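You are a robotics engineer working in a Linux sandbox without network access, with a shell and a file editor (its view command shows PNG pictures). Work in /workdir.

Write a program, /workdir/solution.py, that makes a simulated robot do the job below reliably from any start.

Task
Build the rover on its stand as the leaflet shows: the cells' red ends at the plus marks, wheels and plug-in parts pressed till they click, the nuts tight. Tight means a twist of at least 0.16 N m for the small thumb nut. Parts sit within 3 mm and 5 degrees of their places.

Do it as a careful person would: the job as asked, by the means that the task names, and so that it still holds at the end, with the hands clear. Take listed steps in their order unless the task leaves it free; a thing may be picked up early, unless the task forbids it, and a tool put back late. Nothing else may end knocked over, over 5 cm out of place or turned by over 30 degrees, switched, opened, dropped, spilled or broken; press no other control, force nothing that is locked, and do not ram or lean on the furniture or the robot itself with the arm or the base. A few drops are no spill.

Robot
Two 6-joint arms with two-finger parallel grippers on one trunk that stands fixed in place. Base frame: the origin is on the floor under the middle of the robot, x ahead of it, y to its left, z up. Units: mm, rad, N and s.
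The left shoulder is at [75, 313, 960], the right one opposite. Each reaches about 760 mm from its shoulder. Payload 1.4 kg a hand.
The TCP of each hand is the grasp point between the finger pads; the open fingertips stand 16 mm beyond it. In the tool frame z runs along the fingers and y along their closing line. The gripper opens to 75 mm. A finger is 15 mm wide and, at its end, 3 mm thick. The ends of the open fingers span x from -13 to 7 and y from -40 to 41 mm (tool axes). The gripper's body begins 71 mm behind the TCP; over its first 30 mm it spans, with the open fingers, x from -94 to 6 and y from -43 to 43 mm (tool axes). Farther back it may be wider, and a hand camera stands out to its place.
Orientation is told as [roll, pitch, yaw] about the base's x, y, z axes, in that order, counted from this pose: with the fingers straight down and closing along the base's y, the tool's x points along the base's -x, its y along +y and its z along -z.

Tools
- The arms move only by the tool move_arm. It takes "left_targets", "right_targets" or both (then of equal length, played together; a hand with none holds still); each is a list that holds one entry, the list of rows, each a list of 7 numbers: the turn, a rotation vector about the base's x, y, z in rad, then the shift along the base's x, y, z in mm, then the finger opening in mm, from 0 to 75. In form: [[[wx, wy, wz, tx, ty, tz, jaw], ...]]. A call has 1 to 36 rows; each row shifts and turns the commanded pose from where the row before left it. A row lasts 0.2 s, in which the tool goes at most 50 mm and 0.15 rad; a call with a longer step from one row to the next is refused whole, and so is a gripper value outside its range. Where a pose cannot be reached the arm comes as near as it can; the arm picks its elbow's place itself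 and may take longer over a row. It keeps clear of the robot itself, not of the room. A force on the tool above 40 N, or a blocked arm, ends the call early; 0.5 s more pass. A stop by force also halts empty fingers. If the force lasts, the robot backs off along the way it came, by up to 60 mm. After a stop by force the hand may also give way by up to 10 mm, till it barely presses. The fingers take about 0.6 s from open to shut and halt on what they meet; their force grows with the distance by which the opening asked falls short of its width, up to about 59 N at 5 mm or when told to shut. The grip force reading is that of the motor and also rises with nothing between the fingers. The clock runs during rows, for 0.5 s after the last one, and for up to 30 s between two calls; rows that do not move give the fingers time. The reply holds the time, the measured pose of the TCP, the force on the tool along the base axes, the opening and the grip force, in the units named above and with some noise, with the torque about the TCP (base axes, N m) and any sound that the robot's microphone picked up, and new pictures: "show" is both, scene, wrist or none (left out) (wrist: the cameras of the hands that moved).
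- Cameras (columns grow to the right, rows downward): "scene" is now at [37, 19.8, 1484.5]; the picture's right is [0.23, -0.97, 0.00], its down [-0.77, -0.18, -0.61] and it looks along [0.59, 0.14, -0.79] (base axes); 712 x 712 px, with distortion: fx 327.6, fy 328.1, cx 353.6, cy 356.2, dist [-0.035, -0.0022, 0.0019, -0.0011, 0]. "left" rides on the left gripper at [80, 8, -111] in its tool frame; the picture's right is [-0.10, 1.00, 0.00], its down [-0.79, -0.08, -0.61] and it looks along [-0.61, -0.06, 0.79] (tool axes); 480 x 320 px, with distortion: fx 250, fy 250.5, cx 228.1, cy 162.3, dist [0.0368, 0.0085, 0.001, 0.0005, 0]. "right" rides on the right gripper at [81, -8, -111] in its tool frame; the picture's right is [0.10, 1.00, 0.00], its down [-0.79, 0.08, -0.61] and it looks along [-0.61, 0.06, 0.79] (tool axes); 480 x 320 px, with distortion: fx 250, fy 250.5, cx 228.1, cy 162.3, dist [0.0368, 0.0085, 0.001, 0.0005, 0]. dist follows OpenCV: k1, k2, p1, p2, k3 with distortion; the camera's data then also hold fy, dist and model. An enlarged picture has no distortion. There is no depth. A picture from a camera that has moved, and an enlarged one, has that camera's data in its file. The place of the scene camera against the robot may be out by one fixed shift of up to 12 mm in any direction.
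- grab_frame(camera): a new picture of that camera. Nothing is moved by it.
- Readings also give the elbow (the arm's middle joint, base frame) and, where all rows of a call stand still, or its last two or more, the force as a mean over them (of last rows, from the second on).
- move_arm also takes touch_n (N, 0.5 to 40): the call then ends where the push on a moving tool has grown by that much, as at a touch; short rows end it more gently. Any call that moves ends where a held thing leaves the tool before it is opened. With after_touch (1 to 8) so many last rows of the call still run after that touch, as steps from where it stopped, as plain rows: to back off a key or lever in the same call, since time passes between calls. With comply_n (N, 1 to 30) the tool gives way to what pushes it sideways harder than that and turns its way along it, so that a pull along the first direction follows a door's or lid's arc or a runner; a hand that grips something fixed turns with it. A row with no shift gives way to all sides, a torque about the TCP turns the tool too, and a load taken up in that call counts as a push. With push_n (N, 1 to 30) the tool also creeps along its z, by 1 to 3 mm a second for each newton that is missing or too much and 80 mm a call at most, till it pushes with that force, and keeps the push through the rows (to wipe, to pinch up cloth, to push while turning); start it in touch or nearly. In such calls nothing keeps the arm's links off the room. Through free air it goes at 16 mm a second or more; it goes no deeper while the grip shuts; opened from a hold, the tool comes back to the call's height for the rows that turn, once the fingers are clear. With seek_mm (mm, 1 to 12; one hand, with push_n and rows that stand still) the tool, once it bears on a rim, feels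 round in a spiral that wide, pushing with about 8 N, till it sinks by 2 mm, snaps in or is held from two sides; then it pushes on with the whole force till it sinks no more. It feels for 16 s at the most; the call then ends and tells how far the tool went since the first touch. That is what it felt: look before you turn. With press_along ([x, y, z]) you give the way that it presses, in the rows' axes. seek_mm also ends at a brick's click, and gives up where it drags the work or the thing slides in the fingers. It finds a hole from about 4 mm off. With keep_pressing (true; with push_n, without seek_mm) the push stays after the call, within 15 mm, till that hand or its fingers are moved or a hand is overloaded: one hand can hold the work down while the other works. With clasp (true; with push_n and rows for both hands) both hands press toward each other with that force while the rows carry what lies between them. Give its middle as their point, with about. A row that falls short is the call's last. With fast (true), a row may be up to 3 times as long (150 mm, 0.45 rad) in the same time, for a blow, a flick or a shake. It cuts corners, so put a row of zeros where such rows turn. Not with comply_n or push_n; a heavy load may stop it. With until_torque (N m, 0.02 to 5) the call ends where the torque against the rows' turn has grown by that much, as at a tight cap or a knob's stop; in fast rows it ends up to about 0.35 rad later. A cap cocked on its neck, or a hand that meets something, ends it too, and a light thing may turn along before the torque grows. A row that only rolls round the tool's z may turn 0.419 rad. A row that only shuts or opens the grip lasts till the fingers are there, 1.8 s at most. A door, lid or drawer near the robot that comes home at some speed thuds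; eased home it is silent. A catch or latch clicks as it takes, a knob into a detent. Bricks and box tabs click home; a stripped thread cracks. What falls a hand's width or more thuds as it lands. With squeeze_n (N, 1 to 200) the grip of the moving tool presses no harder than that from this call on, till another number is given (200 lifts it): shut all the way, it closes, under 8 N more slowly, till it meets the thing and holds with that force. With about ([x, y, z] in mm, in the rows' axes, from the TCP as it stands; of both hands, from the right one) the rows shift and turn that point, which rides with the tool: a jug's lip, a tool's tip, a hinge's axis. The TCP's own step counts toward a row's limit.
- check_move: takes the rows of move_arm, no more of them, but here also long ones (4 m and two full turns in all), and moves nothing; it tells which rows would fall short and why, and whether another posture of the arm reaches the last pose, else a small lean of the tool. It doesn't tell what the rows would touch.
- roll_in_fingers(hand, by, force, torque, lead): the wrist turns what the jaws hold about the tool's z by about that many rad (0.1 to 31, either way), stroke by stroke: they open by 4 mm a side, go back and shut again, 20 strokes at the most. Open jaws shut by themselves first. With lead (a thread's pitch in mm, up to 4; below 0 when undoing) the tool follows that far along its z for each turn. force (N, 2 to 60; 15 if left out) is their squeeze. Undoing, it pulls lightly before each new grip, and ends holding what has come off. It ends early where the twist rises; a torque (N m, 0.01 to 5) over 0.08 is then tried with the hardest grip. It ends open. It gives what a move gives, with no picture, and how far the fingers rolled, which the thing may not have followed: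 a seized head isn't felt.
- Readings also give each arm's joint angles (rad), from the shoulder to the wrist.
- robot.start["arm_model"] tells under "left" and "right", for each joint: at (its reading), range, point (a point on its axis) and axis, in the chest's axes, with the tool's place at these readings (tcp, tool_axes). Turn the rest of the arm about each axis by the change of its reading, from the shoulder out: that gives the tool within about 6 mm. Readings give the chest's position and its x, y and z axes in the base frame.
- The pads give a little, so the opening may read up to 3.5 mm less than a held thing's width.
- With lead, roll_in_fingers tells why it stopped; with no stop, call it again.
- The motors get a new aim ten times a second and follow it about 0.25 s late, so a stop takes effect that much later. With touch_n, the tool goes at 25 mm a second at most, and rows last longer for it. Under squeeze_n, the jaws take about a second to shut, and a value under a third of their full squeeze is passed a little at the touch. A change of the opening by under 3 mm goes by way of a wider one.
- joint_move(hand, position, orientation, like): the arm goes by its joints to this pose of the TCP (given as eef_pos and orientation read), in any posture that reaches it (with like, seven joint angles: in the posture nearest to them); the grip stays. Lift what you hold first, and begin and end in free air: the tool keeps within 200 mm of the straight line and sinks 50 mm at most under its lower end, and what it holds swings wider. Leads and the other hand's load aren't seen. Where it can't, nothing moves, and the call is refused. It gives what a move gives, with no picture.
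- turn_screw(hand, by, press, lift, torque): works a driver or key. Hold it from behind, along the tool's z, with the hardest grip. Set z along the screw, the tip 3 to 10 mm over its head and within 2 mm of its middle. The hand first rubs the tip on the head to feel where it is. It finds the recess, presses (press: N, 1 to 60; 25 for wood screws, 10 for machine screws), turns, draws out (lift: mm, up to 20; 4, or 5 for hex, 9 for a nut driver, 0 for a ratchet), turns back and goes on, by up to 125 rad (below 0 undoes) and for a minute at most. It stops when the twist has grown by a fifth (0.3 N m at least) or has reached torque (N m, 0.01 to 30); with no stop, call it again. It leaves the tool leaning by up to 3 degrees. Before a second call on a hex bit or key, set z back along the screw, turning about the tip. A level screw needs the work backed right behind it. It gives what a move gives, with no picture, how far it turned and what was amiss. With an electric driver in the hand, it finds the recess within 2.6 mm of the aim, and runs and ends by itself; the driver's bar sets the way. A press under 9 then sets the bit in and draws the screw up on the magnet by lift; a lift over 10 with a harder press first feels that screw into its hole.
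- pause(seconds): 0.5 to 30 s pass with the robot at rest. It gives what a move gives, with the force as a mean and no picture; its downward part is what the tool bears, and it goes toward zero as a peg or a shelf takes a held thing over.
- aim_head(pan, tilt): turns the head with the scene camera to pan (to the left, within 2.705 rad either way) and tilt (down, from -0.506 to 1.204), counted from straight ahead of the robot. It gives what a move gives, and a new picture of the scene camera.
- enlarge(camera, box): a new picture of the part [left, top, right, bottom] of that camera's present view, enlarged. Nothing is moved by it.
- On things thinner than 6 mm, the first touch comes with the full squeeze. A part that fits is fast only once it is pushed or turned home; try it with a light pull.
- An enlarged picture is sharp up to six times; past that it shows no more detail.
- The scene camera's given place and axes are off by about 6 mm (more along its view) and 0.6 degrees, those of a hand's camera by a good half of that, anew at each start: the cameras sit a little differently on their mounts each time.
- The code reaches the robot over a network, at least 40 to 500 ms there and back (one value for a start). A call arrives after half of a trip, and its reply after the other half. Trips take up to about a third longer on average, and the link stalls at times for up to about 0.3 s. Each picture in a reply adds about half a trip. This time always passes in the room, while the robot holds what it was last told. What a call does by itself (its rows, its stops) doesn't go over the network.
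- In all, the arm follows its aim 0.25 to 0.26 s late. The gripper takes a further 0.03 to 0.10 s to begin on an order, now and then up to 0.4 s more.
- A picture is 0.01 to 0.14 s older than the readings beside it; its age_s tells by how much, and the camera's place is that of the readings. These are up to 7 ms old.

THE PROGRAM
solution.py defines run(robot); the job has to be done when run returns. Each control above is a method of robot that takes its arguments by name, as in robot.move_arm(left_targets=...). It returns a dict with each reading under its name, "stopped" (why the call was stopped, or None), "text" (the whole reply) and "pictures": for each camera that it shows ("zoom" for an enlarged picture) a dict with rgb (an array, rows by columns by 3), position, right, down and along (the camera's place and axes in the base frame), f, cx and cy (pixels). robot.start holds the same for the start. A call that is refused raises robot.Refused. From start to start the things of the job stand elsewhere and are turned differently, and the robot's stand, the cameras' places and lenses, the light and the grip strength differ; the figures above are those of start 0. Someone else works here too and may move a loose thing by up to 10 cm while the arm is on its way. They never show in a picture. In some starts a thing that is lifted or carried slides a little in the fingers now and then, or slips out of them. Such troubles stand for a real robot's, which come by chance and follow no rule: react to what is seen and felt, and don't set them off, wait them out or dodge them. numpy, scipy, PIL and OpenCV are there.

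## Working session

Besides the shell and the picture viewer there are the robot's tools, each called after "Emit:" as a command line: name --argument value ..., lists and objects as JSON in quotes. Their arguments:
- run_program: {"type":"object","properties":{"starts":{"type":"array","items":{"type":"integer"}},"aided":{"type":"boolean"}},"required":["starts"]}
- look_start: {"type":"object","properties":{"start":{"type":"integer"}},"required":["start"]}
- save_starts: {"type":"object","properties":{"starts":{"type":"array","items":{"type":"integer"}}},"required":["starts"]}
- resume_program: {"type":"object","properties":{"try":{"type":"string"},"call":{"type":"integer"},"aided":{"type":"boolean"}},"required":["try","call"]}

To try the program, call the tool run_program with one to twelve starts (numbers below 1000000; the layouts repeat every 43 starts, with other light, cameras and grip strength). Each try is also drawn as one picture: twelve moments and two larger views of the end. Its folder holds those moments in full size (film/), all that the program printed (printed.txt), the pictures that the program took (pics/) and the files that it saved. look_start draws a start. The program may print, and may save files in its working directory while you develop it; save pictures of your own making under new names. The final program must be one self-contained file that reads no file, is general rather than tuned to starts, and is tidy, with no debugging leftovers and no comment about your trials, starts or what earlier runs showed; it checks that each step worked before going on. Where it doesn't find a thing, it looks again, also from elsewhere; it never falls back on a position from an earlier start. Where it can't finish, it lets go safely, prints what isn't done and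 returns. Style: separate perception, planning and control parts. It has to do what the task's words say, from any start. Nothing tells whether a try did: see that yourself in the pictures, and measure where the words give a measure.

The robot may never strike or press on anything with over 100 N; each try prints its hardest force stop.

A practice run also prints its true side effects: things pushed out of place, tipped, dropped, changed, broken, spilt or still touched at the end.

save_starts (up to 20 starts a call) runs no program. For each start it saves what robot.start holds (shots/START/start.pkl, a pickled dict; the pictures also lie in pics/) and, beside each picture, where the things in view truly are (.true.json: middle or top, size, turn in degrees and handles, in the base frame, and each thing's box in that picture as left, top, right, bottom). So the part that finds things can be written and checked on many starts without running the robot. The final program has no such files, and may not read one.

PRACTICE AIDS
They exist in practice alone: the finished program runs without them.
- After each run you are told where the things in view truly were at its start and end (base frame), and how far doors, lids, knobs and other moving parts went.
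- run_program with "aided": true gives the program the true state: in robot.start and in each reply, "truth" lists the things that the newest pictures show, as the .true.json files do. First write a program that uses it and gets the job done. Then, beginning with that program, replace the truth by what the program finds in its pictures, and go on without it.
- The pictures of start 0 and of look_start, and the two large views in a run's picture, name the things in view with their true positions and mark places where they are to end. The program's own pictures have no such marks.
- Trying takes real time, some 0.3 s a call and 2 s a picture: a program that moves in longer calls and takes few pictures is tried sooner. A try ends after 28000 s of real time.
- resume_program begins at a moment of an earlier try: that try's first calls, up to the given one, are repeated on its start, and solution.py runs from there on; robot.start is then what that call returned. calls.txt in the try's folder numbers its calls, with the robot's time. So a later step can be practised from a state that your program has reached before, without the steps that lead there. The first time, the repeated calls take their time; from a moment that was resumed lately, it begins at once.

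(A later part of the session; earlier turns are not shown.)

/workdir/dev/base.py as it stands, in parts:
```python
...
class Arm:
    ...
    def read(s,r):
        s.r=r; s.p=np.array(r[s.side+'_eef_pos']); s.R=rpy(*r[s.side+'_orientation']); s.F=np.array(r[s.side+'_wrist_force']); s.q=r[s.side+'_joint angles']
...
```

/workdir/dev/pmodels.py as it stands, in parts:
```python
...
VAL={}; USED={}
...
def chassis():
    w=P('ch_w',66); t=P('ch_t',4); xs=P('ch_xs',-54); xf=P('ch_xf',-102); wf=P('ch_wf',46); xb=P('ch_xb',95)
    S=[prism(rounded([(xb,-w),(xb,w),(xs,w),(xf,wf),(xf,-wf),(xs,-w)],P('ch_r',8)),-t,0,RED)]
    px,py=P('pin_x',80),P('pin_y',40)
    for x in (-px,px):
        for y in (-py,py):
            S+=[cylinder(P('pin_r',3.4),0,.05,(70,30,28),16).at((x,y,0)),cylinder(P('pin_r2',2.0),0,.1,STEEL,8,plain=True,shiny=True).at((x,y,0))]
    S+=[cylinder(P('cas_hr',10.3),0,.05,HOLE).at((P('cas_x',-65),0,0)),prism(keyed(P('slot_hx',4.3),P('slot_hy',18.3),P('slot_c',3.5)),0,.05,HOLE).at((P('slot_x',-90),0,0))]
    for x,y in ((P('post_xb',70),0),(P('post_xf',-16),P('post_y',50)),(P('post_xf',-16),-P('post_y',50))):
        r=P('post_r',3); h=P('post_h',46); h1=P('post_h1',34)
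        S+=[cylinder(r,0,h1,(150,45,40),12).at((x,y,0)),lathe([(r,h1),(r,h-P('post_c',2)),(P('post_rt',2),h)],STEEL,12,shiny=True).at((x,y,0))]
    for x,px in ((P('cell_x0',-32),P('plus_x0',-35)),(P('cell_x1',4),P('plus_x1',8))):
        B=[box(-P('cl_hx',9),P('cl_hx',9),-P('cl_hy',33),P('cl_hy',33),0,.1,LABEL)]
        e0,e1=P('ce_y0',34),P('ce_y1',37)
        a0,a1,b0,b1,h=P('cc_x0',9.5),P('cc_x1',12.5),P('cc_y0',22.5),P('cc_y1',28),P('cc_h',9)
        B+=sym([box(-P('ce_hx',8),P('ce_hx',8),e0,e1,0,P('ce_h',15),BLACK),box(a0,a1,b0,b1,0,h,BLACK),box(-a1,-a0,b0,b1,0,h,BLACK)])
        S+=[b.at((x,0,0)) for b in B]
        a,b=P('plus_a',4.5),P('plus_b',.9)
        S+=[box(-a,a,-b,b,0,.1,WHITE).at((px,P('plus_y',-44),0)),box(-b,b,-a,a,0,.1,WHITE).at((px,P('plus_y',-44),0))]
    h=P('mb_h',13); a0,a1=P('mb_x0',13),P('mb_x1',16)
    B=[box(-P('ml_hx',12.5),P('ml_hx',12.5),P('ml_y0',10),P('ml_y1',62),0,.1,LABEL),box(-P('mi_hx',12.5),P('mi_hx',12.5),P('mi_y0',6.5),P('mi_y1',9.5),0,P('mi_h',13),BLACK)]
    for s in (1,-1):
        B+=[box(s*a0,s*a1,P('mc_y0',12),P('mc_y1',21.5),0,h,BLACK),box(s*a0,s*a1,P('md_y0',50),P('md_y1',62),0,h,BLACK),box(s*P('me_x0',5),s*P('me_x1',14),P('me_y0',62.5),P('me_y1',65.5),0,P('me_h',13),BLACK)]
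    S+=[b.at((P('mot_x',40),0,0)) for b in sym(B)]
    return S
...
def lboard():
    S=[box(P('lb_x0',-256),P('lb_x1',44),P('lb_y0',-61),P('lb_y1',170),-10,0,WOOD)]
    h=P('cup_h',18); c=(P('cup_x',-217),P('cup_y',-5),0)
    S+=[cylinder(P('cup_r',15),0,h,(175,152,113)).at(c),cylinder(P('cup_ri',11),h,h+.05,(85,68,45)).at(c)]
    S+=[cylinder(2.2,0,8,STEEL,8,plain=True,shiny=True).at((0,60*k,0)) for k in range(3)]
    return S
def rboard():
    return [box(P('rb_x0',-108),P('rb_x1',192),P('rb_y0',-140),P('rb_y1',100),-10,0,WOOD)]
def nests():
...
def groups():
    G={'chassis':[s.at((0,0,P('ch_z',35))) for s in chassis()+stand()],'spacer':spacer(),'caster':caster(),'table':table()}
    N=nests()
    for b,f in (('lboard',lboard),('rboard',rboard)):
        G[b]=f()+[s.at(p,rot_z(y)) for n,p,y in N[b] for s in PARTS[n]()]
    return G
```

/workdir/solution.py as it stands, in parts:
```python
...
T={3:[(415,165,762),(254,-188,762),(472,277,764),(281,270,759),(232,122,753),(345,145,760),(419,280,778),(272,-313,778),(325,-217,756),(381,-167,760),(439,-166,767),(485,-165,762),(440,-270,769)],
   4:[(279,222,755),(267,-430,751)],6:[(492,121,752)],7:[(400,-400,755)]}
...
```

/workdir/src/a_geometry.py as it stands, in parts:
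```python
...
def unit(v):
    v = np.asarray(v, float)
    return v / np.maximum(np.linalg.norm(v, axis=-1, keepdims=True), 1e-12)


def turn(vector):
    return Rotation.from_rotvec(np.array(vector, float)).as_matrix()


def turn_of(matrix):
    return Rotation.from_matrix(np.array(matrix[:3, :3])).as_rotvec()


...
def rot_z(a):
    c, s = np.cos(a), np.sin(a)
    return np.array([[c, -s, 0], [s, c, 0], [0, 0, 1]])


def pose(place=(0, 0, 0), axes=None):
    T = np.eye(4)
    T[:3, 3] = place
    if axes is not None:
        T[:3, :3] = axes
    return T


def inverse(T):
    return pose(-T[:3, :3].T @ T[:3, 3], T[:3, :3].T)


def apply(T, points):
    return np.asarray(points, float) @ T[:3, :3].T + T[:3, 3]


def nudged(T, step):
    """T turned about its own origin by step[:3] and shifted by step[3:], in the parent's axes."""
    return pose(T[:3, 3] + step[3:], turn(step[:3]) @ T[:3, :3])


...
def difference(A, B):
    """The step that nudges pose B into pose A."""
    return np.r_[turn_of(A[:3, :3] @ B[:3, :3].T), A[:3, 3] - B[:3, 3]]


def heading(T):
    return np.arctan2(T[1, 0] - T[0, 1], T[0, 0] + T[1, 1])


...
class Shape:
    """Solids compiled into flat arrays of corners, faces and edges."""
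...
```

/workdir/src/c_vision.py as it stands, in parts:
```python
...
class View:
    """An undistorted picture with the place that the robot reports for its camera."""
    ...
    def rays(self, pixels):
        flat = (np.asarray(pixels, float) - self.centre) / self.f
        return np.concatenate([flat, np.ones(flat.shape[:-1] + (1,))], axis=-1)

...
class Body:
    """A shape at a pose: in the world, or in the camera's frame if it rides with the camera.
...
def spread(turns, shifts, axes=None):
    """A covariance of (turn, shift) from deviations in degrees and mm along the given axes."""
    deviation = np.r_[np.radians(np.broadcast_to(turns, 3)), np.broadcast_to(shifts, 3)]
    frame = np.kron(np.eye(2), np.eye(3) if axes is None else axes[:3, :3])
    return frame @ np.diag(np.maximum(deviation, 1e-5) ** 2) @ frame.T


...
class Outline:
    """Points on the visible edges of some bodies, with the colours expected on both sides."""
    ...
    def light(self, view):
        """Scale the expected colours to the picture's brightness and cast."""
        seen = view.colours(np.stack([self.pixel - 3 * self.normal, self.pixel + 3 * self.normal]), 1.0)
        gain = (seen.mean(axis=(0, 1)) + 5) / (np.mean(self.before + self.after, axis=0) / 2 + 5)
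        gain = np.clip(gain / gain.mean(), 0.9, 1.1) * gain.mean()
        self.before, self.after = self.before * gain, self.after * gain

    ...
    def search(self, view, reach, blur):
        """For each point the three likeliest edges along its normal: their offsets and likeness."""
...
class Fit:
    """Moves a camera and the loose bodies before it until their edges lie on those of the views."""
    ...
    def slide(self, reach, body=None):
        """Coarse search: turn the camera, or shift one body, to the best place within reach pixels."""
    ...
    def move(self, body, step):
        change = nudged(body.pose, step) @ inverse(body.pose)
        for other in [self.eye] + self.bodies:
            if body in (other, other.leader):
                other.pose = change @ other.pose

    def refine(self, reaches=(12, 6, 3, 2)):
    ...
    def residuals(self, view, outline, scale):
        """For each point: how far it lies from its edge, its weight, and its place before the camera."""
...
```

View /workdir/tmp/a.png

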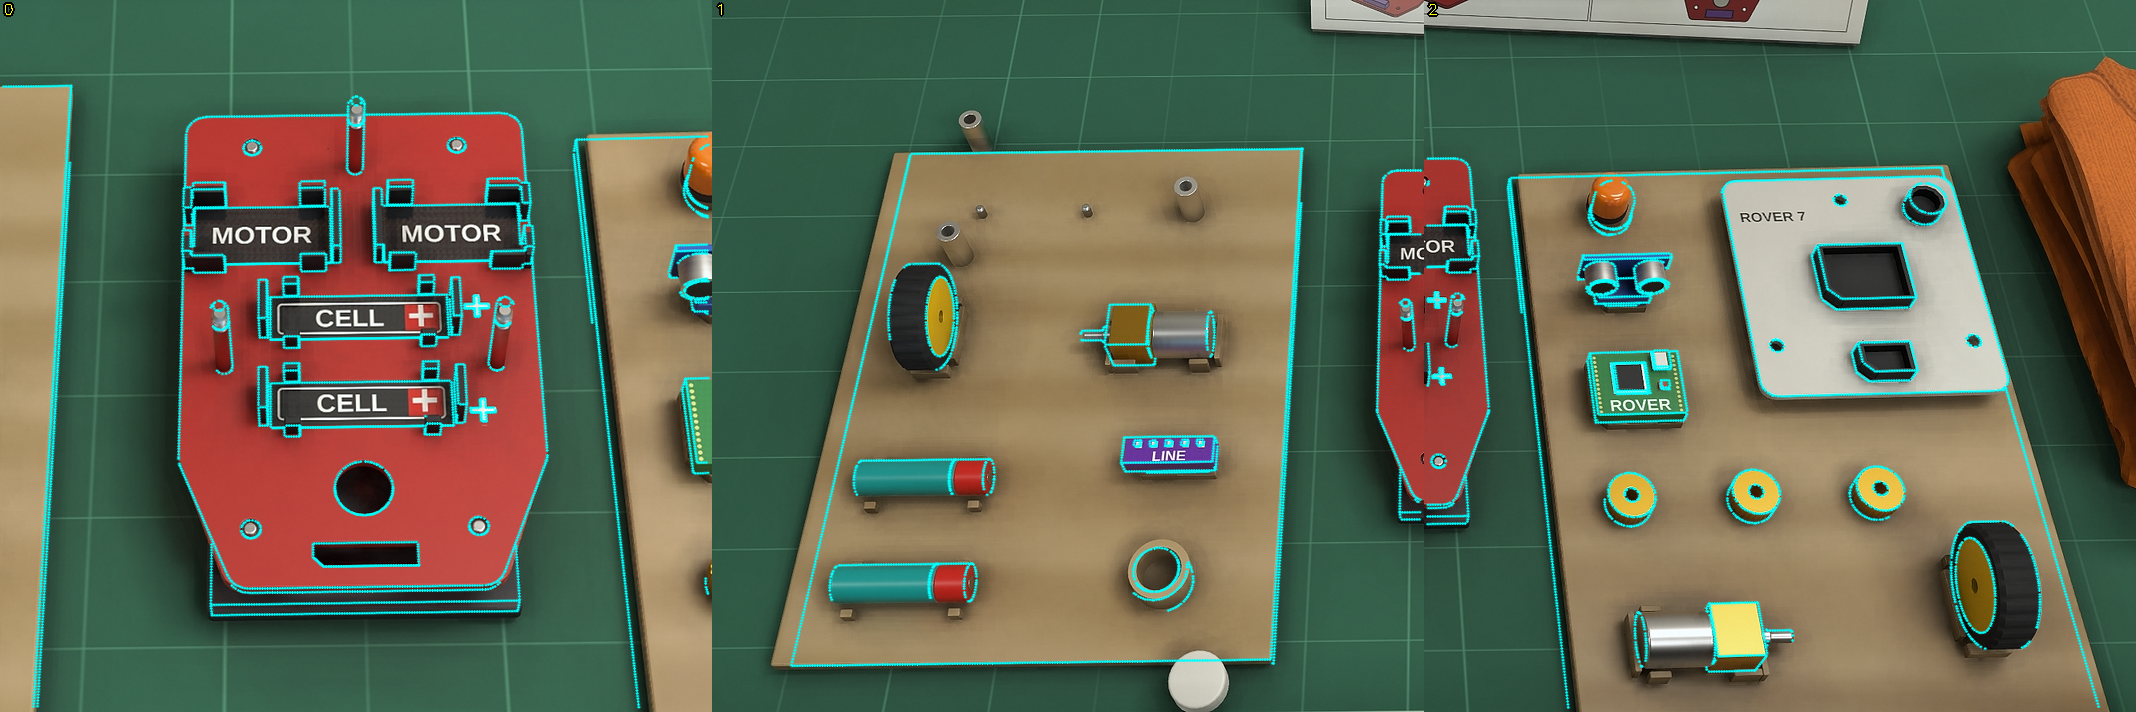

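```bash
cd /workdir; sed -i "s/P('lb_y0',-61),P('lb_y1',170)/P('lb_y0',-60),P('lb_y1',180)/; s/P('rb_x0',-108),P('rb_x1',192),P('rb_y0',-140),P('rb_y1',100)/P('rb_x0',-105),P('rb_x1',195),P('rb_y0',-145),P('rb_y1',95)/; s/P('post_h',46); h1=P('post_h1',34)/P('post_h',43); h1=P('post_h1',32)/" dev/pmodels.py
cat > tmp/initcams.py <<'EOF'
import sys,pickle,time,json; sys.path[:0]=['dev','src']
from pmodels import *; from c_vision import *; from overlay import *; from mont import mont
np.set_printoptions(precision=2,suppress=True)
G={k:Shape(v) for k,v in groups().items()}
data={}
for s in (1,3,14,16):
    log=pickle.load(open(f'runs/004_start{s}/log.pkl','rb'))
    th={}
    for l in log:
        for t in (l[2] or []): th[(t['name'],tuple(t['centre']))]=t
    cells=sorted([np.array(k[1]) for k in th if k[0]=='rover cell'],key=lambda c:c[0]); nuts=sorted([np.array(k[1]) for k in th if 'nut' in k[0]],key=lambda c:c[1])
    yl=np.arctan2(*(cells[1]-cells[0])[1::-1]); d=nuts[2]-nuts[0]; yr=np.arctan2(-d[0],d[1])
    Tl=pose((*cells[1][:2],750),rot_z(yl))@pose((164,-120,0)); Tr=pose((*nuts[1][:2],750),rot_z(yr))
    V=[View(log[i][1]) for i in (1,2,3)]
    c=V[0].reported[:3,:3]@V[0].rays([356,356]); C=V[0].reported[:3,3]+c*(775-V[0].reported[2,3])/c[2]
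    B=[Body(G['table'],np.eye(4),weight=0),Body(G['chassis'],pose((C[0]+10,C[1],740)),spread((0,0,5),(20,20,0)),weight=1e-6),Body(G['lboard'],Tl,spread((0,0,1),(.5,.5,0))),Body(G['rboard'],Tr,spread((0,0,1),(.5,.5,0)))]
    f=Fit([V[1],V[2]],V[0].reported,spread(1,10),B).slide(60).refine((12,6)); f.views=V; B[1].weight=1; f.slide(80,B[1]).refine((20,12,6,3,2))
    print(s,difference(f.camera,V[0].reported)*[57,57,57,1,1,1],[(b.pose[:3,3],round(np.degrees(heading(b.pose)),1),round(b.support,2)) for b in B[1:]])
    obj={'table':np.eye(4),'chassis':B[1].pose,'lboard':B[2].pose,'rboard':B[3].pose}
    if s==3: obj['caster']=pose((232,122,740)); obj['spacer']=pose((472,277,750)); obj['spacer2']=pose((500,150,750)); obj['spacer3']=pose((555,282,740))
    cams=[dict(pics=[log[i][1] for i in (1,2,3)],T=f.camera,arm=None)]
    B=[Body(G[k.rstrip('23')],T,weight=0 if k=='table' else 1) for k,T in obj.items()]
    logs=log+(pickle.load(open(f'runs/005_start3/log.pkl','rb')) if s==3 else [])
    for i,l in enumerate(logs):
        if l[0]!='wide': continue
        V=[View(l[1]),View(logs[i+1][1])]
        f=Fit(V[:1],V[0].reported,spread(4,8),B).slide(35).refine((12,12,6,3)); sup=f.eye.support
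        f.views=V; f.refine((6,3,2))
        print('  ',i,l[3][0],difference(f.camera,V[0].reported)*[57,57,57,1,1,1],round(sup,2),round(f.eye.support,2),f.eye.count) if s in(1,) or f.eye.support<.45 else 0
        if f.eye.support>.35: cams.append(dict(pics=[l[1],logs[i+1][1]],T=f.camera,arm=l[3],rep=V[0].reported))
    data[s]=dict(obj=obj,cams=cams)
pickle.dump(data,open('tmp/bundle0.pkl','wb'))
EOF
time python3 tmp/initcams.py
```

```text
1 [ -0.09  -0.54   0.05   6.73  -4.48 -13.79] [(array([366.36,  25.18, 740.  ]), np.float64(-0.0), np.float64(0.47)), (array([463.9 , 178.27, 750.  ]), np.float64(-1.1), np.float64(0.14)), (array([ 291.86, -163.22,  750.  ]), np.float64(-0.0), np.float64(0.61))]
   4 left [ 1.11 -1.95  0.73 -7.96 -8.1  -3.36] 0.7 0.72 2952
   6 left [ 0.26 -1.85  0.77 -4.64 -7.5  -5.03] 0.67 0.7 2775
   8 left [  1.47  -1.48   0.78 -11.19  -1.72   2.44] 0.74 0.73 2774
   10 left [ 1.94 -0.58  0.59 -7.65  3.19  3.49] 0.77 0.66 2679
   12 left [ 0.94 -1.5   1.14 -9.97 -4.73 -0.92] 0.72 0.52 2908
   14 left [ 1.47 -1.19  0.59 -5.33 -7.47 -0.69] 0.74 0.47 1630
   16 left [ 1.31 -0.84  0.89  4.25 -4.96 -0.95] 0.75 0.73 689
   18 left [ 1.46 -0.76  0.67 -7.82  0.39  5.5 ] 0.55 0.5 1767
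   20 right [-1.12  0.11  3.38  5.01 -7.44 -4.23] 0.65 0.64 2818
   22 right [-2.82  0.26  3.1   6.08 -9.37 -3.62] 0.6 0.59 2948
   24 right [-1.73 -0.26  3.49  7.71  1.27 -1.19] 0.68 0.67 2438
   26 right [-1.45 -0.95  2.88  6.96  3.79 -0.04] 0.73 0.58 2340
   28 right [-2.12 -0.21  3.17  7.99 -4.62 -1.93] 0.66 0.64 2750
   30 right [-0.76  0.67  3.44  4.65 -6.18 -1.49] 0.72 0.59 2606
   32 right [-0.66  0.54  3.34 -3.18 -5.93 -4.75] 0.77 0.78 1645
   34 right [-0.46  0.76  3.31  8.83 -1.14 -2.71] 0.67 0.69 2503
3 [-0.04 -0.44 -0.76  0.84 -2.24 -6.1 ] [(array([416.37, -24.63, 740.  ]), np.float64(0.0), np.float64(0.1)), (array([500.36, 150.84, 750.  ]), np.float64(-0.0), np.float64(0.47)), (array([ 324.63, -217.83,  750.  ]), np.float64(0.8), np.float64(0.08))]
   34 right [  3.02  -0.79  -4.13  -8.88  -7.34 -18.88] 0.29 0.36 2710
   41 left [-0.52 -0.74 -2.03 -4.97  6.2   2.61] 0.74 0.38 950
   63 left [-1.64 -2.07 -0.74 -6.33  4.25  2.01] 0.62 0.42 978
   85 right [ 1.38  2.69 -4.42 -8.79 -5.66 -4.16] 0.64 0.28 1451
   93 right [ 1.59  3.14 -4.29 -9.14 -9.91 -4.69] 0.71 0.39 1615
   99 right [ 0.31 -0.78 -5.26 -4.95  0.99 -3.2 ] 0.36 0.39 711
   101 right [ 0.02 -0.76 -5.1  -5.81 -1.24 -0.26] 0.47 0.36 1447
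   105 right [ 0.06 -0.76 -4.95 -6.46 -0.45  0.49] 0.58 0.45 2144
   107 right [ 0.33 -0.46 -5.1  -6.15 -0.37 -0.3 ] 0.61 0.42 1967
14 [ 0.16  0.45 -0.51 -1.87 -0.28 -4.  ] [(array([416.16, -75.1 , 740.  ]), np.float64(0.2), np.float64(0.55)), (array([500.18, 100.49, 750.  ]), np.float64(0.2), np.float64(0.2)), (array([ 373.83, -263.49,  750.  ]), np.float64(-1.1), np.float64(0.57))]
   6 left [-0.33  0.17  1.15  5.46 16.53  1.03] 0.29 0.24 2574
16 [  0.03   0.53  -0.51   4.55  -1.16 -10.03] [(array([416.04,  25.17, 740.  ]), np.float64(0.0), np.float64(0.34)), (array([500.3 , 200.71, 750.  ]), np.float64(0.0), np.float64(0.51)), (array([ 333.69, -158.7 ,  750.  ]), np.float64(-3.9), np.float64(0.53))]
   6 left [ 0.1   1.66  1.36 -1.74  2.5   1.01] 0.71 0.44 2746
real	1m19.863s
user	1m41.492s
sys	0m1.823s
```

```bash
cd /workdir; cat > tmp/t2.py <<'EOF'
import sys,pickle,time,json; sys.path[:0]=['dev','src']
from pmodels import *; from c_vision import *; from overlay import *; from mont import mont
np.set_printoptions(precision=2,suppress=True)
G={k:Shape(v) for k,v in groups().items()}
data=pickle.load(open('tmp/bundle0.pkl','rb'))
d=data[3]
B=[Body(G[k.rstrip('23')],T,weight=0 if k=='table' else 1) for k,T in d['obj'].items()]
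for c in [d['cams'][i] for i in (0,1,2,18,19,20)]:
    for p in c['pics']:
        v=View(p); f=Fit([v],c['T'],spread(1,3),B).refine((12,6,3,2,2))
        D=inverse(c['T'])@f.camera
        print(round(v.f),turn_of(D)*57.3,D[:3,3],round(f.eye.support,2),f.eye.count,p['age_s'],p['position'])
    print()
EOF
python3 tmp/t2.py
```

```text
2138 [-0.01  0.   -0.  ] [ 0.    0.01 -0.  ] 0.0 0 0.026 [  33.3    0.1 1477.7]
1497 [-0.23  0.    0.02] [ 0.02  0.2  -0.05] 0.0 0 0.043 [  33.3    0.1 1477.7]
1568 [-0.13 -0.06  0.  ] [-0.08  0.07 -0.09] 0.0 0 0.038 [  33.3    0.1 1477.7]
Traceback (most recent call last):
  File "/workdir/tmp/t2.py", line 12, in <module>
    print(round(v.f),turn_of(D)*57.3,D[:3,3],round(f.eye.support,2),f.eye.count,p['age_s'],p['position'])
                     ~~~~~~~^^^
  File "/workdir/src/a_geometry.py", line 21, in turn_of
    return Rotation.from_matrix(np.array(matrix[:3, :3])).as_rotvec()
           ~~~~~~~~~~~~~~~~~~~~^^^^^^^^^^^^^^^^^^^^^^^^^^
  File "scipy/spatial/transform/_rotation.pyx", line 1143, in scipy.spatial.transform._rotation.Rotation.from_matrix
ValueError: Non-positive determinant (left-handed or null coordinate frame) in rotation matrix 0: [[ 1.15e+39 -8.90e+39 -7.29e+39]
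 [-9.03e+39  6.96e+40  5.70e+40]
 [-7.38e+39  5.69e+40  4.66e+40]].
```

```bash
cd /workdir; python3 - <<'EOF'
s=open('src/c_vision.py').read()
s=s.replace("change = nudged(body.pose, step) @ inverse(body.pose)","origin = body.pose[:3, 3]\n        change = pose(origin + step[3:], turn(step[:3])) @ pose(-origin)")
open('src/c_vision.py','w').write(s)
EOF
sed -i "s/if s in(1,) or f.eye.support<.45 else 0/if f.eye.support<.55 else 0/" tmp/initcams.py
export OMP_NUM_THREADS=1; time python3 tmp/initcams.py; python3 tmp/t2.py
```

```text
1 [ -0.08  -0.56   0.05   6.04  -4.42 -12.58] [(array([366.53,  25.22, 740.  ]), np.float64(-0.0), np.float64(0.75)), (array([463.87, 178.22, 750.  ]), np.float64(-1.2), np.float64(0.83)), (array([ 291.9 , -163.16,  750.  ]), np.float64(-0.0), np.float64(0.9))]
3 [ 0.02 -0.47 -0.74  0.23 -3.28 -5.31] [(array([416.39, -24.72, 740.  ]), np.float64(0.1), np.float64(0.77)), (array([500.44, 150.99, 750.  ]), np.float64(0.1), np.float64(0.87)), (array([ 324.55, -217.97,  750.  ]), np.float64(0.8), np.float64(0.89))]
   63 left [-1.81 -2.1  -0.73 -6.51  4.65  2.07] 0.63 0.52 997
   65 left [-0.93 -1.09 -0.72 -6.51  0.27  2.18] 0.47 0.52 1206
   91 right [ 1.53  3.9  -2.62 -3.17 -9.12 -4.69] 0.34 0.43 2150
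   99 right [ 0.35 -0.51 -5.27 -4.72  0.1  -1.27] 0.36 0.48 1046
   101 right [ 0.   -0.69 -5.06 -5.62 -1.25 -0.37] 0.48 0.54 1490
14 [ 0.2   0.59 -0.55 -0.45 -0.37 -1.82] [(array([416.35, -75.12, 740.  ]), np.float64(0.2), np.float64(0.76)), (array([500.16, 100.46, 750.  ]), np.float64(0.2), np.float64(0.91)), (array([ 373.85, -263.45,  750.  ]), np.float64(-1.1), np.float64(0.89))]
16 [  0.03   0.42  -0.53   3.48  -1.08 -10.6 ] [(array([416.02,  25.09, 740.  ]), np.float64(0.0), np.float64(0.76)), (array([500.31, 200.72, 750.  ]), np.float64(0.0), np.float64(0.92)), (array([ 333.69, -158.71,  750.  ]), np.float64(-4.0), np.float64(0.92))]
2138 [ 0.11 -0.    0.  ] [ 0.06  1.62 -0.05] 0.8 2683 0.026 [  33.3    0.1 1477.7]
1497 [-0.25 -0.11 -0.01] [ 1.74 -3.62  0.45] 0.86 1582 0.043 [  33.3    0.1 1477.7]
1568 [-0.03  0.08 -0.06] [-1.27 -0.28  0.55] 0.88 1935 0.038 [  33.3    0.1 1477.7]

250 [ 0.04  0.05 -0.  ] [-0.05  0.28  0.16] 0.67 1462 0.018 [290.9 -12.5 994. ]
428 [ 0.   -0.07 -0.01] [ 0.27 -0.02 -0.07] 0.67 1624 0.039 [290.9 -12.5 994. ]

250 [0.   0.06 0.04] [-0.2   0.15  0.38] 0.67 1468 0.046 [201.9  -5.5 916.8]
428 [ 0.   -0.   -0.04] [ 0.06 -0.03 -0.11] 0.65 1701 0.031 [201.9  -5.5 916.9]

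250 [-0.04 -0.05  0.11] [ 0.21  0.28 -0.01] 0.82 509 0.024 [251.4 286.1 908.5]
915 [-0.02  0.11  0.09] [-0.49 -0.26  1.03] 0.77 442 0.039 [251.4 286.1 908.5]

250 [0.01 0.01 0.11] [ 0.05  0.48 -0.35] 0.71 698 0.023 [141.7 281.3 910.7]
659 [0.1  0.03 0.03] [-0.17  0.34  0.24] 0.58 373 0.021 [141.7 281.3 910.7]

250 [-0.04 -0.07 -0.09] [ 0.38 -0.29  0.64] 0.73 713 0.03 [139.6 280.9 909.9]
545 [0.05 0.11 0.09] [-0.18  0.59 -0.79] 0.67 716 0.028 [139.5 280.9 909.9]

real	1m22.487s
user	1m21.283s
sys	0m1.660s
```

```bash
cd /workdir; cat > dev/bundle.py <<'EOF'
import sys,pickle,time,json,os; sys.path[:0]=['/workdir/dev','/workdir/src']
import pmodels as pm
from c_vision import *
np.set_printoptions(precision=2,suppress=True)
def bundle(data,groups,fixed=(),reaches=(5,4,3,2,2),prior=2.0,VAL=pm.VAL,USED=pm.USED,cam_prior=None):
    """data[s]=dict(obj={name:T},cams=[dict(pics,T)],free={name:spread})"""
    groups(); names=[n for n in USED if n not in fixed]
    for n in names: VAL.setdefault(n,USED[n])
    for d in data.values():
        for c in d['cams']: c['V']=[View(p) for p in c['pics']]; c.setdefault('T0',c['T'])
        d.setdefault('obj0',dict(d['obj']))
    for reach in reaches:
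        g0=groups(); G={k:Shape(v) for k,v in g0.items()}
        D={k:np.zeros((len(G[k].points),3,len(names)),np.float32) for k in G}
        for j,n in enumerate(names):
            VAL[n]+=.01; g=groups(); VAL[n]-=.01
            for k in G: D[k][:,:,j]=(np.vstack([s.points for s in g[k]])-G[k].points)/.01
        idx={}; N=len(names)
        for s,d in data.items():
            for k in d['obj']: idx[s,k]=N; N+=6
            for i in range(len(d['cams'])): idx[s,i]=N; N+=6
        H=np.zeros((N,N)); b=np.zeros(N); allr=[]
        for s,d in data.items():
            keys=list(d['obj']); B=[Body(G[k.split('#')[0]],d['obj'][k],weight=0 if k=='table' else 1) for k in keys]
            for i,c in enumerate(d['cams']):
                f=Fit(c['V'],c['T'],None,B)
                for v in c['V']:
                    o=Outline(v,c['T'],B,5,1.6)
                    if len(o.pixel)<5: continue
                    zoom=max(1,v.f/600); o.light(v); o.offsets,o.scores=o.search(v,reach*zoom+1,.6)
                    sc=max(.7,reach*.5)*zoom
                    gap,w,seen=f.residuals(v,o,sc); allr+=list(gap[w>.15])
                    sl=np.c_[o.normal,-np.sum(o.normal*seen[:,:2],axis=1)/seen[:,2]]*v.f/seen[:,2:]
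                    X=apply(c['T'],seen); g=sl@c['T'][:3,:3].T
                    cols=list(range(len(names)))+list(range(idx[s,i],idx[s,i]+6))
                    J=np.zeros((len(gap),len(names)+6+6*len(keys)))
                    J[:,len(names):len(names)+6]=-np.c_[np.cross(X-c['T'][:3,3],g),g]
                    for m,k in enumerate(keys):
                        r=o.body==m; T=d['obj'][k]; cols+=list(range(idx[s,k],idx[s,k]+6))
                        if not r.any(): continue
                        J[r,len(names)+6+6*m:len(names)+12+6*m]=np.c_[np.cross(X[r]-T[:3,3],g[r]),g[r]]
                        Dk=D[k.split('#')[0]]; sh=o.share[r][:,None,None]
                        J[r,:len(names)]=np.einsum('ni,nij->nj',g[r]@T[:3,:3],Dk[o.ends[r,0]]*(1-sh)+Dk[o.ends[r,1]]*sh)
                    w=w/zoom
                    H[np.ix_(cols,cols)]+=J.T@(J*w[:,None]); b[cols]+=J.T@(gap*w)
                a=idx[s,i]; F=np.linalg.inv(c.get('spread',spread(3,10))); H[a:a+6,a:a+6]+=F; b[a:a+6]+=F@difference(c['T0'],c['T'])
            for k in keys:
                a=idx[s,k]; F=np.linalg.inv(d.get('free',{}).get(k,spread((0,0,1),(1,1,0)))); H[a:a+6,a:a+6]+=F; b[a:a+6]+=F@difference(d['obj0'][k],d['obj'][k])
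        for j,n in enumerate(names): H[j,j]+=1/prior**2; b[j]+=(USED[n]-VAL[n])/prior**2
        C=np.linalg.inv(H); x=C@b
        for j,n in enumerate(names): VAL[n]+=x[j]
        for s,d in data.items():
            for k in d['obj']: d['obj'][k]=nudged(d['obj'][k],x[idx[s,k]:idx[s,k]+6])
            for i,c in enumerate(d['cams']): c['T']=nudged(c['T'],x[idx[s,i]:idx[s,i]+6])
        print('reach',reach,'n',len(allr),'med',np.median(np.abs(allr)),'step',np.abs(x[:len(names)]).max(),flush=True)
    for d in data.values():
        for c in d['cams']: del c['V']
    return {n:(VAL[n],np.sqrt(C[j,j])) for j,n in enumerate(names)}
if __name__=='__main__':
    data=pickle.load(open('tmp/bundle0.pkl','rb'))
    r=bundle(data,pm.groups,reaches=(5,5,4,3,3,2,2,1.5,1.5))
    print('; '.join(f'{n} {v:.2f}'+('?' if e>.15 else '') for n,(v,e) in r.items()))
    json.dump(pm.VAL,open('tmp/val.json','w')); pickle.dump(data,open('tmp/bundle1.pkl','wb'))
EOF
export OMP_NUM_THREADS=2; time python3 dev/bundle.py
```

```text
Traceback (most recent call last):
  File "/workdir/dev/bundle.py", line 61, in <module>
    r=bundle(data,pm.groups,reaches=(5,5,4,3,3,2,2,1.5,1.5))
  File "/workdir/dev/bundle.py", line 24, in bundle
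    keys=list(d['obj']); B=[Body(G[k.split('#')[0]],d['obj'][k],weight=0 if k=='table' else 1) for k in keys]
                                 ~^^^^^^^^^^^^^^^^^
KeyError: 'spacer2'

real	0m10.142s
user	0m12.174s
sys	0m2.034s
```

```bash
cd /workdir; python3 - <<'EOF'
import pickle
d=pickle.load(open('tmp/bundle0.pkl','rb')); o=d[3]['obj']; o['spacer#2']=o.pop('spacer2'); o['spacer#3']=o.pop('spacer3'); pickle.dump(d,open('tmp/bundle0.pkl','wb'))
EOF
export OMP_NUM_THREADS=2; time python3 dev/bundle.py
```

```text
reach 5 n 181407 med 0.480554759502465 step 3.6387396342473592
reach 5 n 188439 med 0.3125716894865036 step 2.1935882392118993
reach 4 n 185609 med 0.26897402107715607 step 1.4147282318863805
reach 3 n 180086 med 0.2464190050959587 step 1.1105069669008347
reach 3 n 181228 med 0.23825073987248369 step 1.3130724380958523
reach 2 n 170769 med 0.21355275809764862 step 0.8638618498442814
reach 2 n 171585 med 0.2081902176141739 step 0.6563052810954157
reach 1.5 n 162114 med 0.18839599192142456 step 0.32580582880435566
reach 1.5 n 161965 med 0.18566249310970306 step 0.21926414037781664
ch_w 66.08; ch_t 4.79; ch_xs -51.85; ch_xf -101.89; ch_wf 48.00; ch_xb 94.10; ch_r 8.26; pin_x 79.94; pin_y 40.01; pin_r 3.48; pin_r2 2.00?; cas_hr 10.17; cas_x -64.95; slot_hx 4.22; slot_hy 18.23; slot_c 3.34; slot_x -89.91; post_xb 70.17; post_xf -15.80; post_y 50.01; post_r 2.81; post_h 39.25; post_h1 30.27; post_c 1.60?; post_rt 1.97; cell_x0 -31.81; plus_x0 -35.07; cell_x1 3.17; plus_x1 7.93; cl_hx 8.91; cl_hy 32.15; ce_y0 33.46; ce_y1 36.33; cc_x0 9.68; cc_x1 12.19; cc_y0 22.23; cc_y1 27.74; cc_h 9.07; ce_hx 7.73; ce_h 13.77; plus_a 4.72; plus_b 1.12; plus_y -44.04; mb_h 10.56; mb_x0 13.20; mb_x1 15.72; ml_hx 12.34; ml_y0 9.28; ml_y1 61.86; mi_hx 12.49; mi_y0 6.70; mi_y1 9.44; mi_h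 10.84; mc_y0 12.23; mc_y1 21.70; md_y0 50.25; md_y1 62.39; me_x0 6.03; me_x1 15.61; me_y0 62.65; me_y1 65.14; me_h 10.71; mot_x 39.16; ch_z 35.41; st_x0 -100.63; st_x1 98.46; st_w 53.69; st_h 8.56; sp_h 27.89; sp_r 6.43; sp_hr 3.32; ca_z 15.86?; ca_h 26.82?; ca_r 13.31; ca_c 0.64?; ca_rs 9.92?; ca_cs 5.98?; n_cy 119.53?; n_my 31.88; n_wx -81.20; n_wy 130.12; n_mox 56.94; n_moy 49.93; n_rx 114.95; n_ry 49.98; n_bx 166.98; n_by 49.89; n_dx 91.76; n_dy -73.15; n_dz 17.09; n_m2x -69.90; n_m2y 13.25; n_w2x -53.81; n_w2y -95.14; lb_x0 -254.95; lb_x1 44.16; lb_y0 -59.85; lb_y1 179.59; cup_h 16.73; cup_x -215.19; cup_y -5.03; cup_r 14.86; cup_ri 10.77; cell_r 8.73; cell_l 32.81?; cell_m -16.96?; cell_l2 31.83?; ln_h 20.23; ln_hx 6.87; ln_hy 22.87; ln_z 9.51; lp_hx 3.16?; lp_hy 20.68?; ld_e 1.67; ld_x 3.25; ld_p 7.93; gear_h 12.48; gear_l 21.79; can_r 12.33; can_l 51.63; boss_r 4.90; boss_l 5.64; shaft_r 2.53; shaft_l 16.39; wh_r 27.86; wh_w 8.93; wh_c 1.90; hub_r 21.00?; hub_w 8.70?; rb_x0 -104.73; rb_x1 194.49; rb_y0 -144.73; rb_y1 94.66; nut_h 13.02; nut_r 11.09; nut_hr 3.34; mo_h 16.51; mo_hx 16.87; mo_hy 21.90; mo_z 7.21; mp_hx 10.38?; mp_hy 17.94?; mc_x0 -3.90; mc_x1 10.03; mch_y0 -2.82; mch_y1 11.12; mch_h 1.18; mcb_x0 -5.28; mcb_x1 11.63; mcb_y0 -4.32; mcb_y1 12.52; mu_x0 6.66; mu_x1 15.58; mu_y0 -15.94; mu_y1 -7.94; mu_h 2.77; mr_x0 -3.91; mr_x1 0.17; mr_y0 -13.91; mr_y1 -9.89; mr_h 1.90; ra_z 7.16; ra_z1 14.43; ra_h 34.71; ra_x0 3.08; ra_x1 5.95; rp_hx 5.08?; rp_hy 13.01?; ra_hx 8.86; ra_hy 12.73; ra_w 21.77; ra_z2 15.26; eye_x -7.85; eye_y 12.52; eye_z 25.41; eye_r 7.91; eye_r2 6.25; be_z 0.96; be_z1 11.76; be_h 29.04?; be_r 10.40; be_c 5.21?; bp_r 9.74; be_rb 10.58; dk_t 0.08; dk_w 62.12; dk_x0 -43.84; dk_x1 84.13; dk_h 9.85; dk_r 8.22; dk_hr 3.30; s1_hx 16.54; s1_hy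 21.60; s1_c 7.15; s1_x 20.31; s1_y 0.04; s2_hx 8.55; s2_hy 12.59; s2_c 6.39; s2_x -28.65; s2_y 0.08; s3_r 9.45; s3_x 62.21; s3_y -41.00
real	3m7.806s
user	5m28.615s
sys	0m3.967s
```

```bash
cd /workdir; cat > tmp/armerr.py <<'EOF'
import sys,pickle; sys.path[:0]=['dev','src']
from c_vision import *; import kin
from scipy.optimize import least_squares
np.set_printoptions(precision=2,suppress=True,linewidth=170)
data=pickle.load(open('tmp/bundle1.pkl','rb'))
def joints(side,q):
    s=1 if side=='right' else -1
    p=np.array([60.,-300*s,960]); P=[p]; A=[np.array([0,0,s*1.])]; R=kin.Rz(s*q[0]); p=p+R@[20,0,0]
    for a,l in ((q[1],[0,0,264]),(q[2],[-60,0,245]),(q[3],[0,0,74])):
        P.append(p); A.append(R[:,1]); R=R@kin.Ry(a); p=p+R@l
    P.append(p); A.append(s*R[:,0]); R=R@kin.Rx(s*q[4]); P.append(p); A.append(R[:,1])
    return np.array(P),np.array(A)
for s,d in data.items():
  for side in ('left','right'):
    cs=[c for c in d['cams'] if c['arm'] and c['arm'][0]==side]
    Q=[];M=[]
    for c in cs:
        T=pose(c['arm'][2],c['arm'][3]); M.append(inverse(T)@c['rep']); Q.append(kin.ik(side,T[:3,3],T[:3,:3]) if kin.ik(side,T[:3,3],T[:3,:3]) is not None else np.delete(c['arm'][1],2))
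    M0=M[0]
    def res(x,full=False):
        r=[]
        for c,q,m in zip(cs,Q,M):
            p,R=kin.fk(side,q+x[:6]); T=pose(p+x[12:15],R)@m@pose(x[9:12],turn(x[6:9]))
            r.append(difference(c['T'],T)*[57.3,57.3,57.3,1,1,1])
        if full: return np.array(r)
        return np.r_[(np.array(r)/[.3,.3,.3,1,1,1]).ravel(),x[:6]/.05,x[6:9]/.005,x[9:12]/3,x[12:15]/3]
    x=least_squares(res,np.zeros(15),loss='soft_l1').x; r=res(x,True)
    print(s,side,len(cs),'dq',np.degrees(x[:6]),'mount',np.degrees(x[6:9]),x[9:12],'base',x[12:15],'rms',np.sqrt((r**2).mean(0)))
    if s==3 and side=='left':
        for c,q,m in zip(cs,Q,M):
            T=c['T']@inverse(m@pose(x[9:12],turn(x[6:9]))); q2=kin.ik(side,T[:3,3]-x[12:15],T[:3,:3])
            if q2 is not None: print('   ',q,np.degrees(q2-q))
EOF
python3 tmp/armerr.py
```

```text
1 left 8 dq [ 0.55 -0.09  0.07 -0.52  1.95  1.08] mount [ 0.05 -0.14 -0.05] [-4.68 -2.11 -1.36] base [-2.58  0.35  0.86] rms [0.25 0.11 0.11 0.29 0.49 0.72]
1 right 8 dq [ 0.17  0.35  0.12  0.69  0.67 -3.23] mount [0.07 0.17 0.08] [0.11 0.69 4.4 ] base [3.46 0.91 0.86] rms [0.19 0.13 0.11 0.29 0.52 0.47]
3 left 25 dq [-0.3   0.    0.53 -1.38 -1.35 -1.79] mount [-0.16 -0.15 -0.1 ] [ 0.76  0.17 -2.12] base [-3.65  1.78  1.6 ] rms [0.37 0.27 0.14 0.52 0.63 0.95]
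    [0.73 0.88 0.95 1.3  1.57 0.73] [-0.29  0.15  0.73 -1.4  -0.95 -1.64]
    [0.95 0.45 1.78 0.62 1.98 0.89] [-0.32  0.54  0.28 -1.05 -1.03 -1.97]
    [ 0.71  0.61  1.41  0.94  1.48 -0.47] [-0.03  0.24  0.47 -1.11 -0.71 -1.7 ]
    [ 0.48  0.47  1.81  0.59  1.04 -1.05] [-0.02  0.21  0.25 -1.   -0.78 -1.77]
    [0.78 0.47 1.66 0.71 1.62 0.16] [-0.26  0.34  0.34 -1.01 -0.89 -1.83]
    [0.32 0.44 1.59 1.11 1.58 0.31] [-0.22 -0.14  0.57 -1.29 -1.23 -1.66]
    [0.27 0.36 1.71 1.08 1.56 1.48] [-0.26 -0.12  0.52 -1.27 -1.31 -1.58]
    [ 0.36  0.42  1.6   1.13  1.56 -0.83] [-0.45  0.01  0.39 -1.08 -1.36 -1.76]
    [ 0.57 -0.07  2.42  0.3   1.86  0.49] [-0.32  0.02  0.3  -0.93 -1.36 -1.96]
    [0.08 0.   2.4  0.2  1.62 0.07] [-0.36  0.    0.46 -1.24 -1.76 -1.89]
    [ 0.16 -0.51  2.74  0.36  1.66  0.14] [-0.65 -0.24  0.66 -1.43 -1.82 -1.94]
    [ 0.17 -0.52  2.75  0.36  1.66  0.15] [-0.49 -0.39  0.57 -1.08 -1.65 -1.85]
    [ 0.82 -0.21  2.54  0.41  1.96  0.74] [-0.13  0.21  0.42 -1.14 -1.06 -1.75]
    [ 0.11 -0.21  2.56  0.25  1.64  0.09] [-0.31 -0.05  0.47 -1.25 -1.71 -1.9 ]
    [-0.02  0.41  1.81  0.93  1.02 -1.59] [-0.5  -0.18  0.61 -1.38 -1.39 -1.83]
    [-0.28  0.72  1.32  1.27  1.04 -1.9 ] [-0.29 -0.05  0.74 -1.79 -1.7  -1.77]
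    [ 0.21 -0.3   2.59  0.73  1.03 -1.33] [-0.19 -0.22  0.75 -1.84 -1.16 -1.48]
    [ 0.05  0.16  2.15  0.8   1.03 -1.51] [-0.23 -0.2   0.55 -1.41 -1.3  -1.74]
    [-0.33  0.55  1.61  1.17  1.05 -1.95] [-0.24 -0.02  0.6  -1.8  -1.7  -1.83]
    [0.25 0.66 1.51 1.13 1.33 0.93] [-0.36  0.01  0.37 -1.54 -1.23 -1.62]
    [-0.01  0.87  1.16  1.36  1.38  0.67] [-0.31 -0.14  0.6  -1.62 -1.58 -1.77]
    [-0.01  0.19  2.23  0.97  1.38  0.67] [-0.46 -0.22  0.65 -1.86 -1.74 -1.73]
    [0.61 0.12 2.28 0.82 1.29 1.29] [-0.27  0.05  0.82 -2.16 -0.87 -1.59]
    [0.37 0.44 1.86 0.97 1.31 1.05] [ 0.04 -0.12  0.5  -1.71 -1.01 -1.38]
    [-0.04  0.64  1.53  1.21  1.39  0.65] [-0.41 -0.12  0.55 -1.64 -1.69 -1.82]
3 right 28 dq [-0.14 -0.38  0.27  0.54 -0.86  4.8 ] mount [-0.34  0.03  0.11] [-2.14 -0.34 -1.96] base [ 2.65 -5.28 -3.32] rms [0.34 0.21 0.07 0.57 0.63 0.64]
14 left 8 dq [-0.45  1.11 -0.65  3.72  0.26  1.86] mount [-0.08  0.11  0.03] [1.5  1.25 9.97] base [11.68 -0.01  0.72] rms [0.23 0.18 0.12 0.49 1.03 0.7 ]
14 right 8 dq [ 0.58 -1.13  0.87 -6.41  2.05 -2.59] mount [ 0.12 -0.22 -0.2 ] [ 0.13  0.13 -4.06] base [-23.62   2.43   0.67] rms [0.3  0.1  0.1  0.18 0.45 0.82]
16 left 8 dq [-0.36 -0.13  0.72  0.8  -0.9   1.36] mount [0.02 0.01 0.03] [-1.62 -1.22 -2.6 ] base [5.67 2.2  1.97] rms [0.13 0.13 0.09 0.46 0.62 0.32]
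16 right 8 dq [-0.45  0.32  0.4   0.12 -1.3   0.4 ] mount [0.2  0.11 0.1 ] [-0.57 -1.18  3.22] base [ 1.25 -2.74  0.82] rms [0.23 0.13 0.14 0.36 0.72 0.84]
```

```bash
cd /workdir; cat > tmp/armerr2.py <<'EOF'
exec(open('tmp/armerr.py').read().split("for s,d in data")[0])
def feats(side,q,C,kind):
    P,A=joints(side,q); c=C[:3,3]; J=np.c_[A,np.cross(A,c-P)].T
    cols=[J*np.radians([.7,.7,.7,2,2,2.5])]
    R=C[:3,:3]; cols+=[np.r_[R,0*R]*.005,np.r_[0*R,R]*2.5,np.r_[0*R,np.eye(3)]*3]
    if 'tilt' in kind: cols+=[np.c_[np.eye(3),np.cross(np.eye(3),c-P[0])].T*.01]
    if 'sag' in kind:
        m=np.array([0,.8,.6,.4,.4,1.0]); G=np.vstack([(P[:-1]+P[1:])/2,(P[-1]+c)/2])
        tau=np.array([sum(m[k]*np.cross(G[k]-P[j],[0,0,-9.81e-3])@A[j] for k in range(j,6)) for j in range(6)])
        cols+=[J*tau*np.radians([.2,.2,.2,1,1,1])]
    if 'gain' in kind: cols+=[J*(q-[0,.5,1.5,1,1.57,0])*.01]
    if 'sin' in kind: cols+=[J*np.sin(q)*.01,J*np.cos(q)*.01]
    if 'len' in kind:
        for j in (1,2,3):
            u=unit(P[j+1]-P[j]); cols+=[np.c_[u,np.cross(u,c-P[j])].T[:,:1]*.01 if False else np.r_[u,np.cross(u,c-P[j])][:,None]*.007,np.r_[0,0,0,u][:,None]*1.5]
    return np.hstack(cols)
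for kind in ('','tilt','sag','gain','sin','len','tilt sag','tilt sin','tilt len','tilt sag sin len'):
  E=[];X=[]
  for s,d in data.items():
    for side in ('left','right'):
      cs=[c for c in d['cams'] if c['arm'] and c['arm'][0]==side]
      F=np.array([feats(side,np.delete(c['arm'][1],2),c['rep'],kind) for c in cs]); y=np.array([difference(c['T'],c['rep']) for c in cs])
      w=1/np.array([.003]*3+[.6]*3)
      for i in range(len(cs)):
          k=np.arange(len(cs))!=i; A=(F[k]*w[:,None]).reshape(-1,F.shape[2]); x=np.linalg.solve(A.T@A+np.eye(A.shape[1]),A.T@(y[k]*w).ravel())
          E.append((y[i]-F[i]@x)*[57.3,57.3,57.3,1,1,1])
      if kind=='tilt': print('   ',s,side,'tilt',np.degrees(x[15:18]*.01),'dq',x[:6]*[.7,.7,.7,2,2,2.5],'mount',x[9:12]*2.5,'base',x[12:15]*3)
  print(kind,np.sqrt((np.array(E)**2).mean(0)),np.median(np.abs(E),0)*1.48)
EOF
python3 tmp/armerr2.py
```

```text
 [0.34 0.22 0.13 0.66 0.89 0.93] [0.39 0.17 0.13 0.56 0.87 0.85]
    1 left tilt [ 0.24 -0.62 -0.22] dq [ 0.33  0.13  0.1  -0.46  1.53  1.23] mount [-4.5  -1.34 -1.27] base [-2.35  0.68 -0.5 ]
    1 right tilt [-0.34 -0.31  0.09] dq [ 0.13  0.13  0.15  0.92  0.28 -3.12] mount [0.21 1.44 4.52] base [ 4.31  0.67 -0.67]
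    3 left tilt [ 0.06 -1.07  0.13] dq [-0.19  0.93  0.48 -1.41 -1.56 -1.72] mount [ 0.88  0.35 -2.17] base [-3.9   2.01  0.96]
    3 right tilt [ 0.05 -0.68 -0.07] dq [-0.1   0.27  0.25  0.55 -0.88  4.7 ] mount [-1.85  0.02 -2.01] base [ 2.64 -5.05 -3.61]
    14 left tilt [ 0.61 -0.48  0.18] dq [-0.27  0.71 -0.52  3.97 -0.41  1.95] mount [ 1.8   1.89 10.17] base [12.47  0.48 -1.81]
    14 right tilt [-0.29 -0.76  0.25] dq [ 0.37 -0.55  1.08 -6.59  1.74 -2.35] mount [-0.15  1.18 -3.95] base [-23.29   2.06   1.49]
    16 left tilt [ 0.21 -0.09  0.11] dq [-0.17 -0.2   0.76  0.8  -1.06  1.47] mount [-1.63 -0.73 -2.5 ] base [5.97 2.72 1.73]
    16 right tilt [-0.37 -0.62 -0.11] dq [-0.17  0.35  0.43  0.31 -1.83  0.64] mount [-0.83 -0.69  3.57] base [ 2.48 -3.95 -0.97]
tilt [0.21 0.19 0.09 0.65 0.85 0.63] [0.2  0.17 0.11 0.56 0.76 0.66]
sag [0.3  0.17 0.13 0.63 0.87 1.03] [0.35 0.12 0.15 0.51 0.89 0.86]
gain [0.31 0.21 0.16 0.64 0.82 1.02] [0.38 0.17 0.13 0.59 0.85 0.85]
sin [0.31 0.2  0.18 0.66 0.85 1.03] [0.37 0.16 0.16 0.62 0.94 0.81]
len [0.33 0.19 0.13 0.64 0.88 0.93] [0.35 0.17 0.14 0.54 0.86 0.89]
tilt sag [0.14 0.14 0.1  0.59 0.81 0.58] [0.12 0.13 0.11 0.57 0.7  0.45]
tilt sin [0.14 0.17 0.14 0.63 0.88 0.58] [0.12 0.14 0.14 0.56 0.84 0.45]
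tilt len [0.22 0.18 0.1  0.63 0.86 0.56] [0.17 0.14 0.13 0.53 0.78 0.62]
tilt sag sin len [0.12 0.12 0.16 0.65 0.93 0.55] [0.09 0.1  0.14 0.56 0.86 0.37]
```

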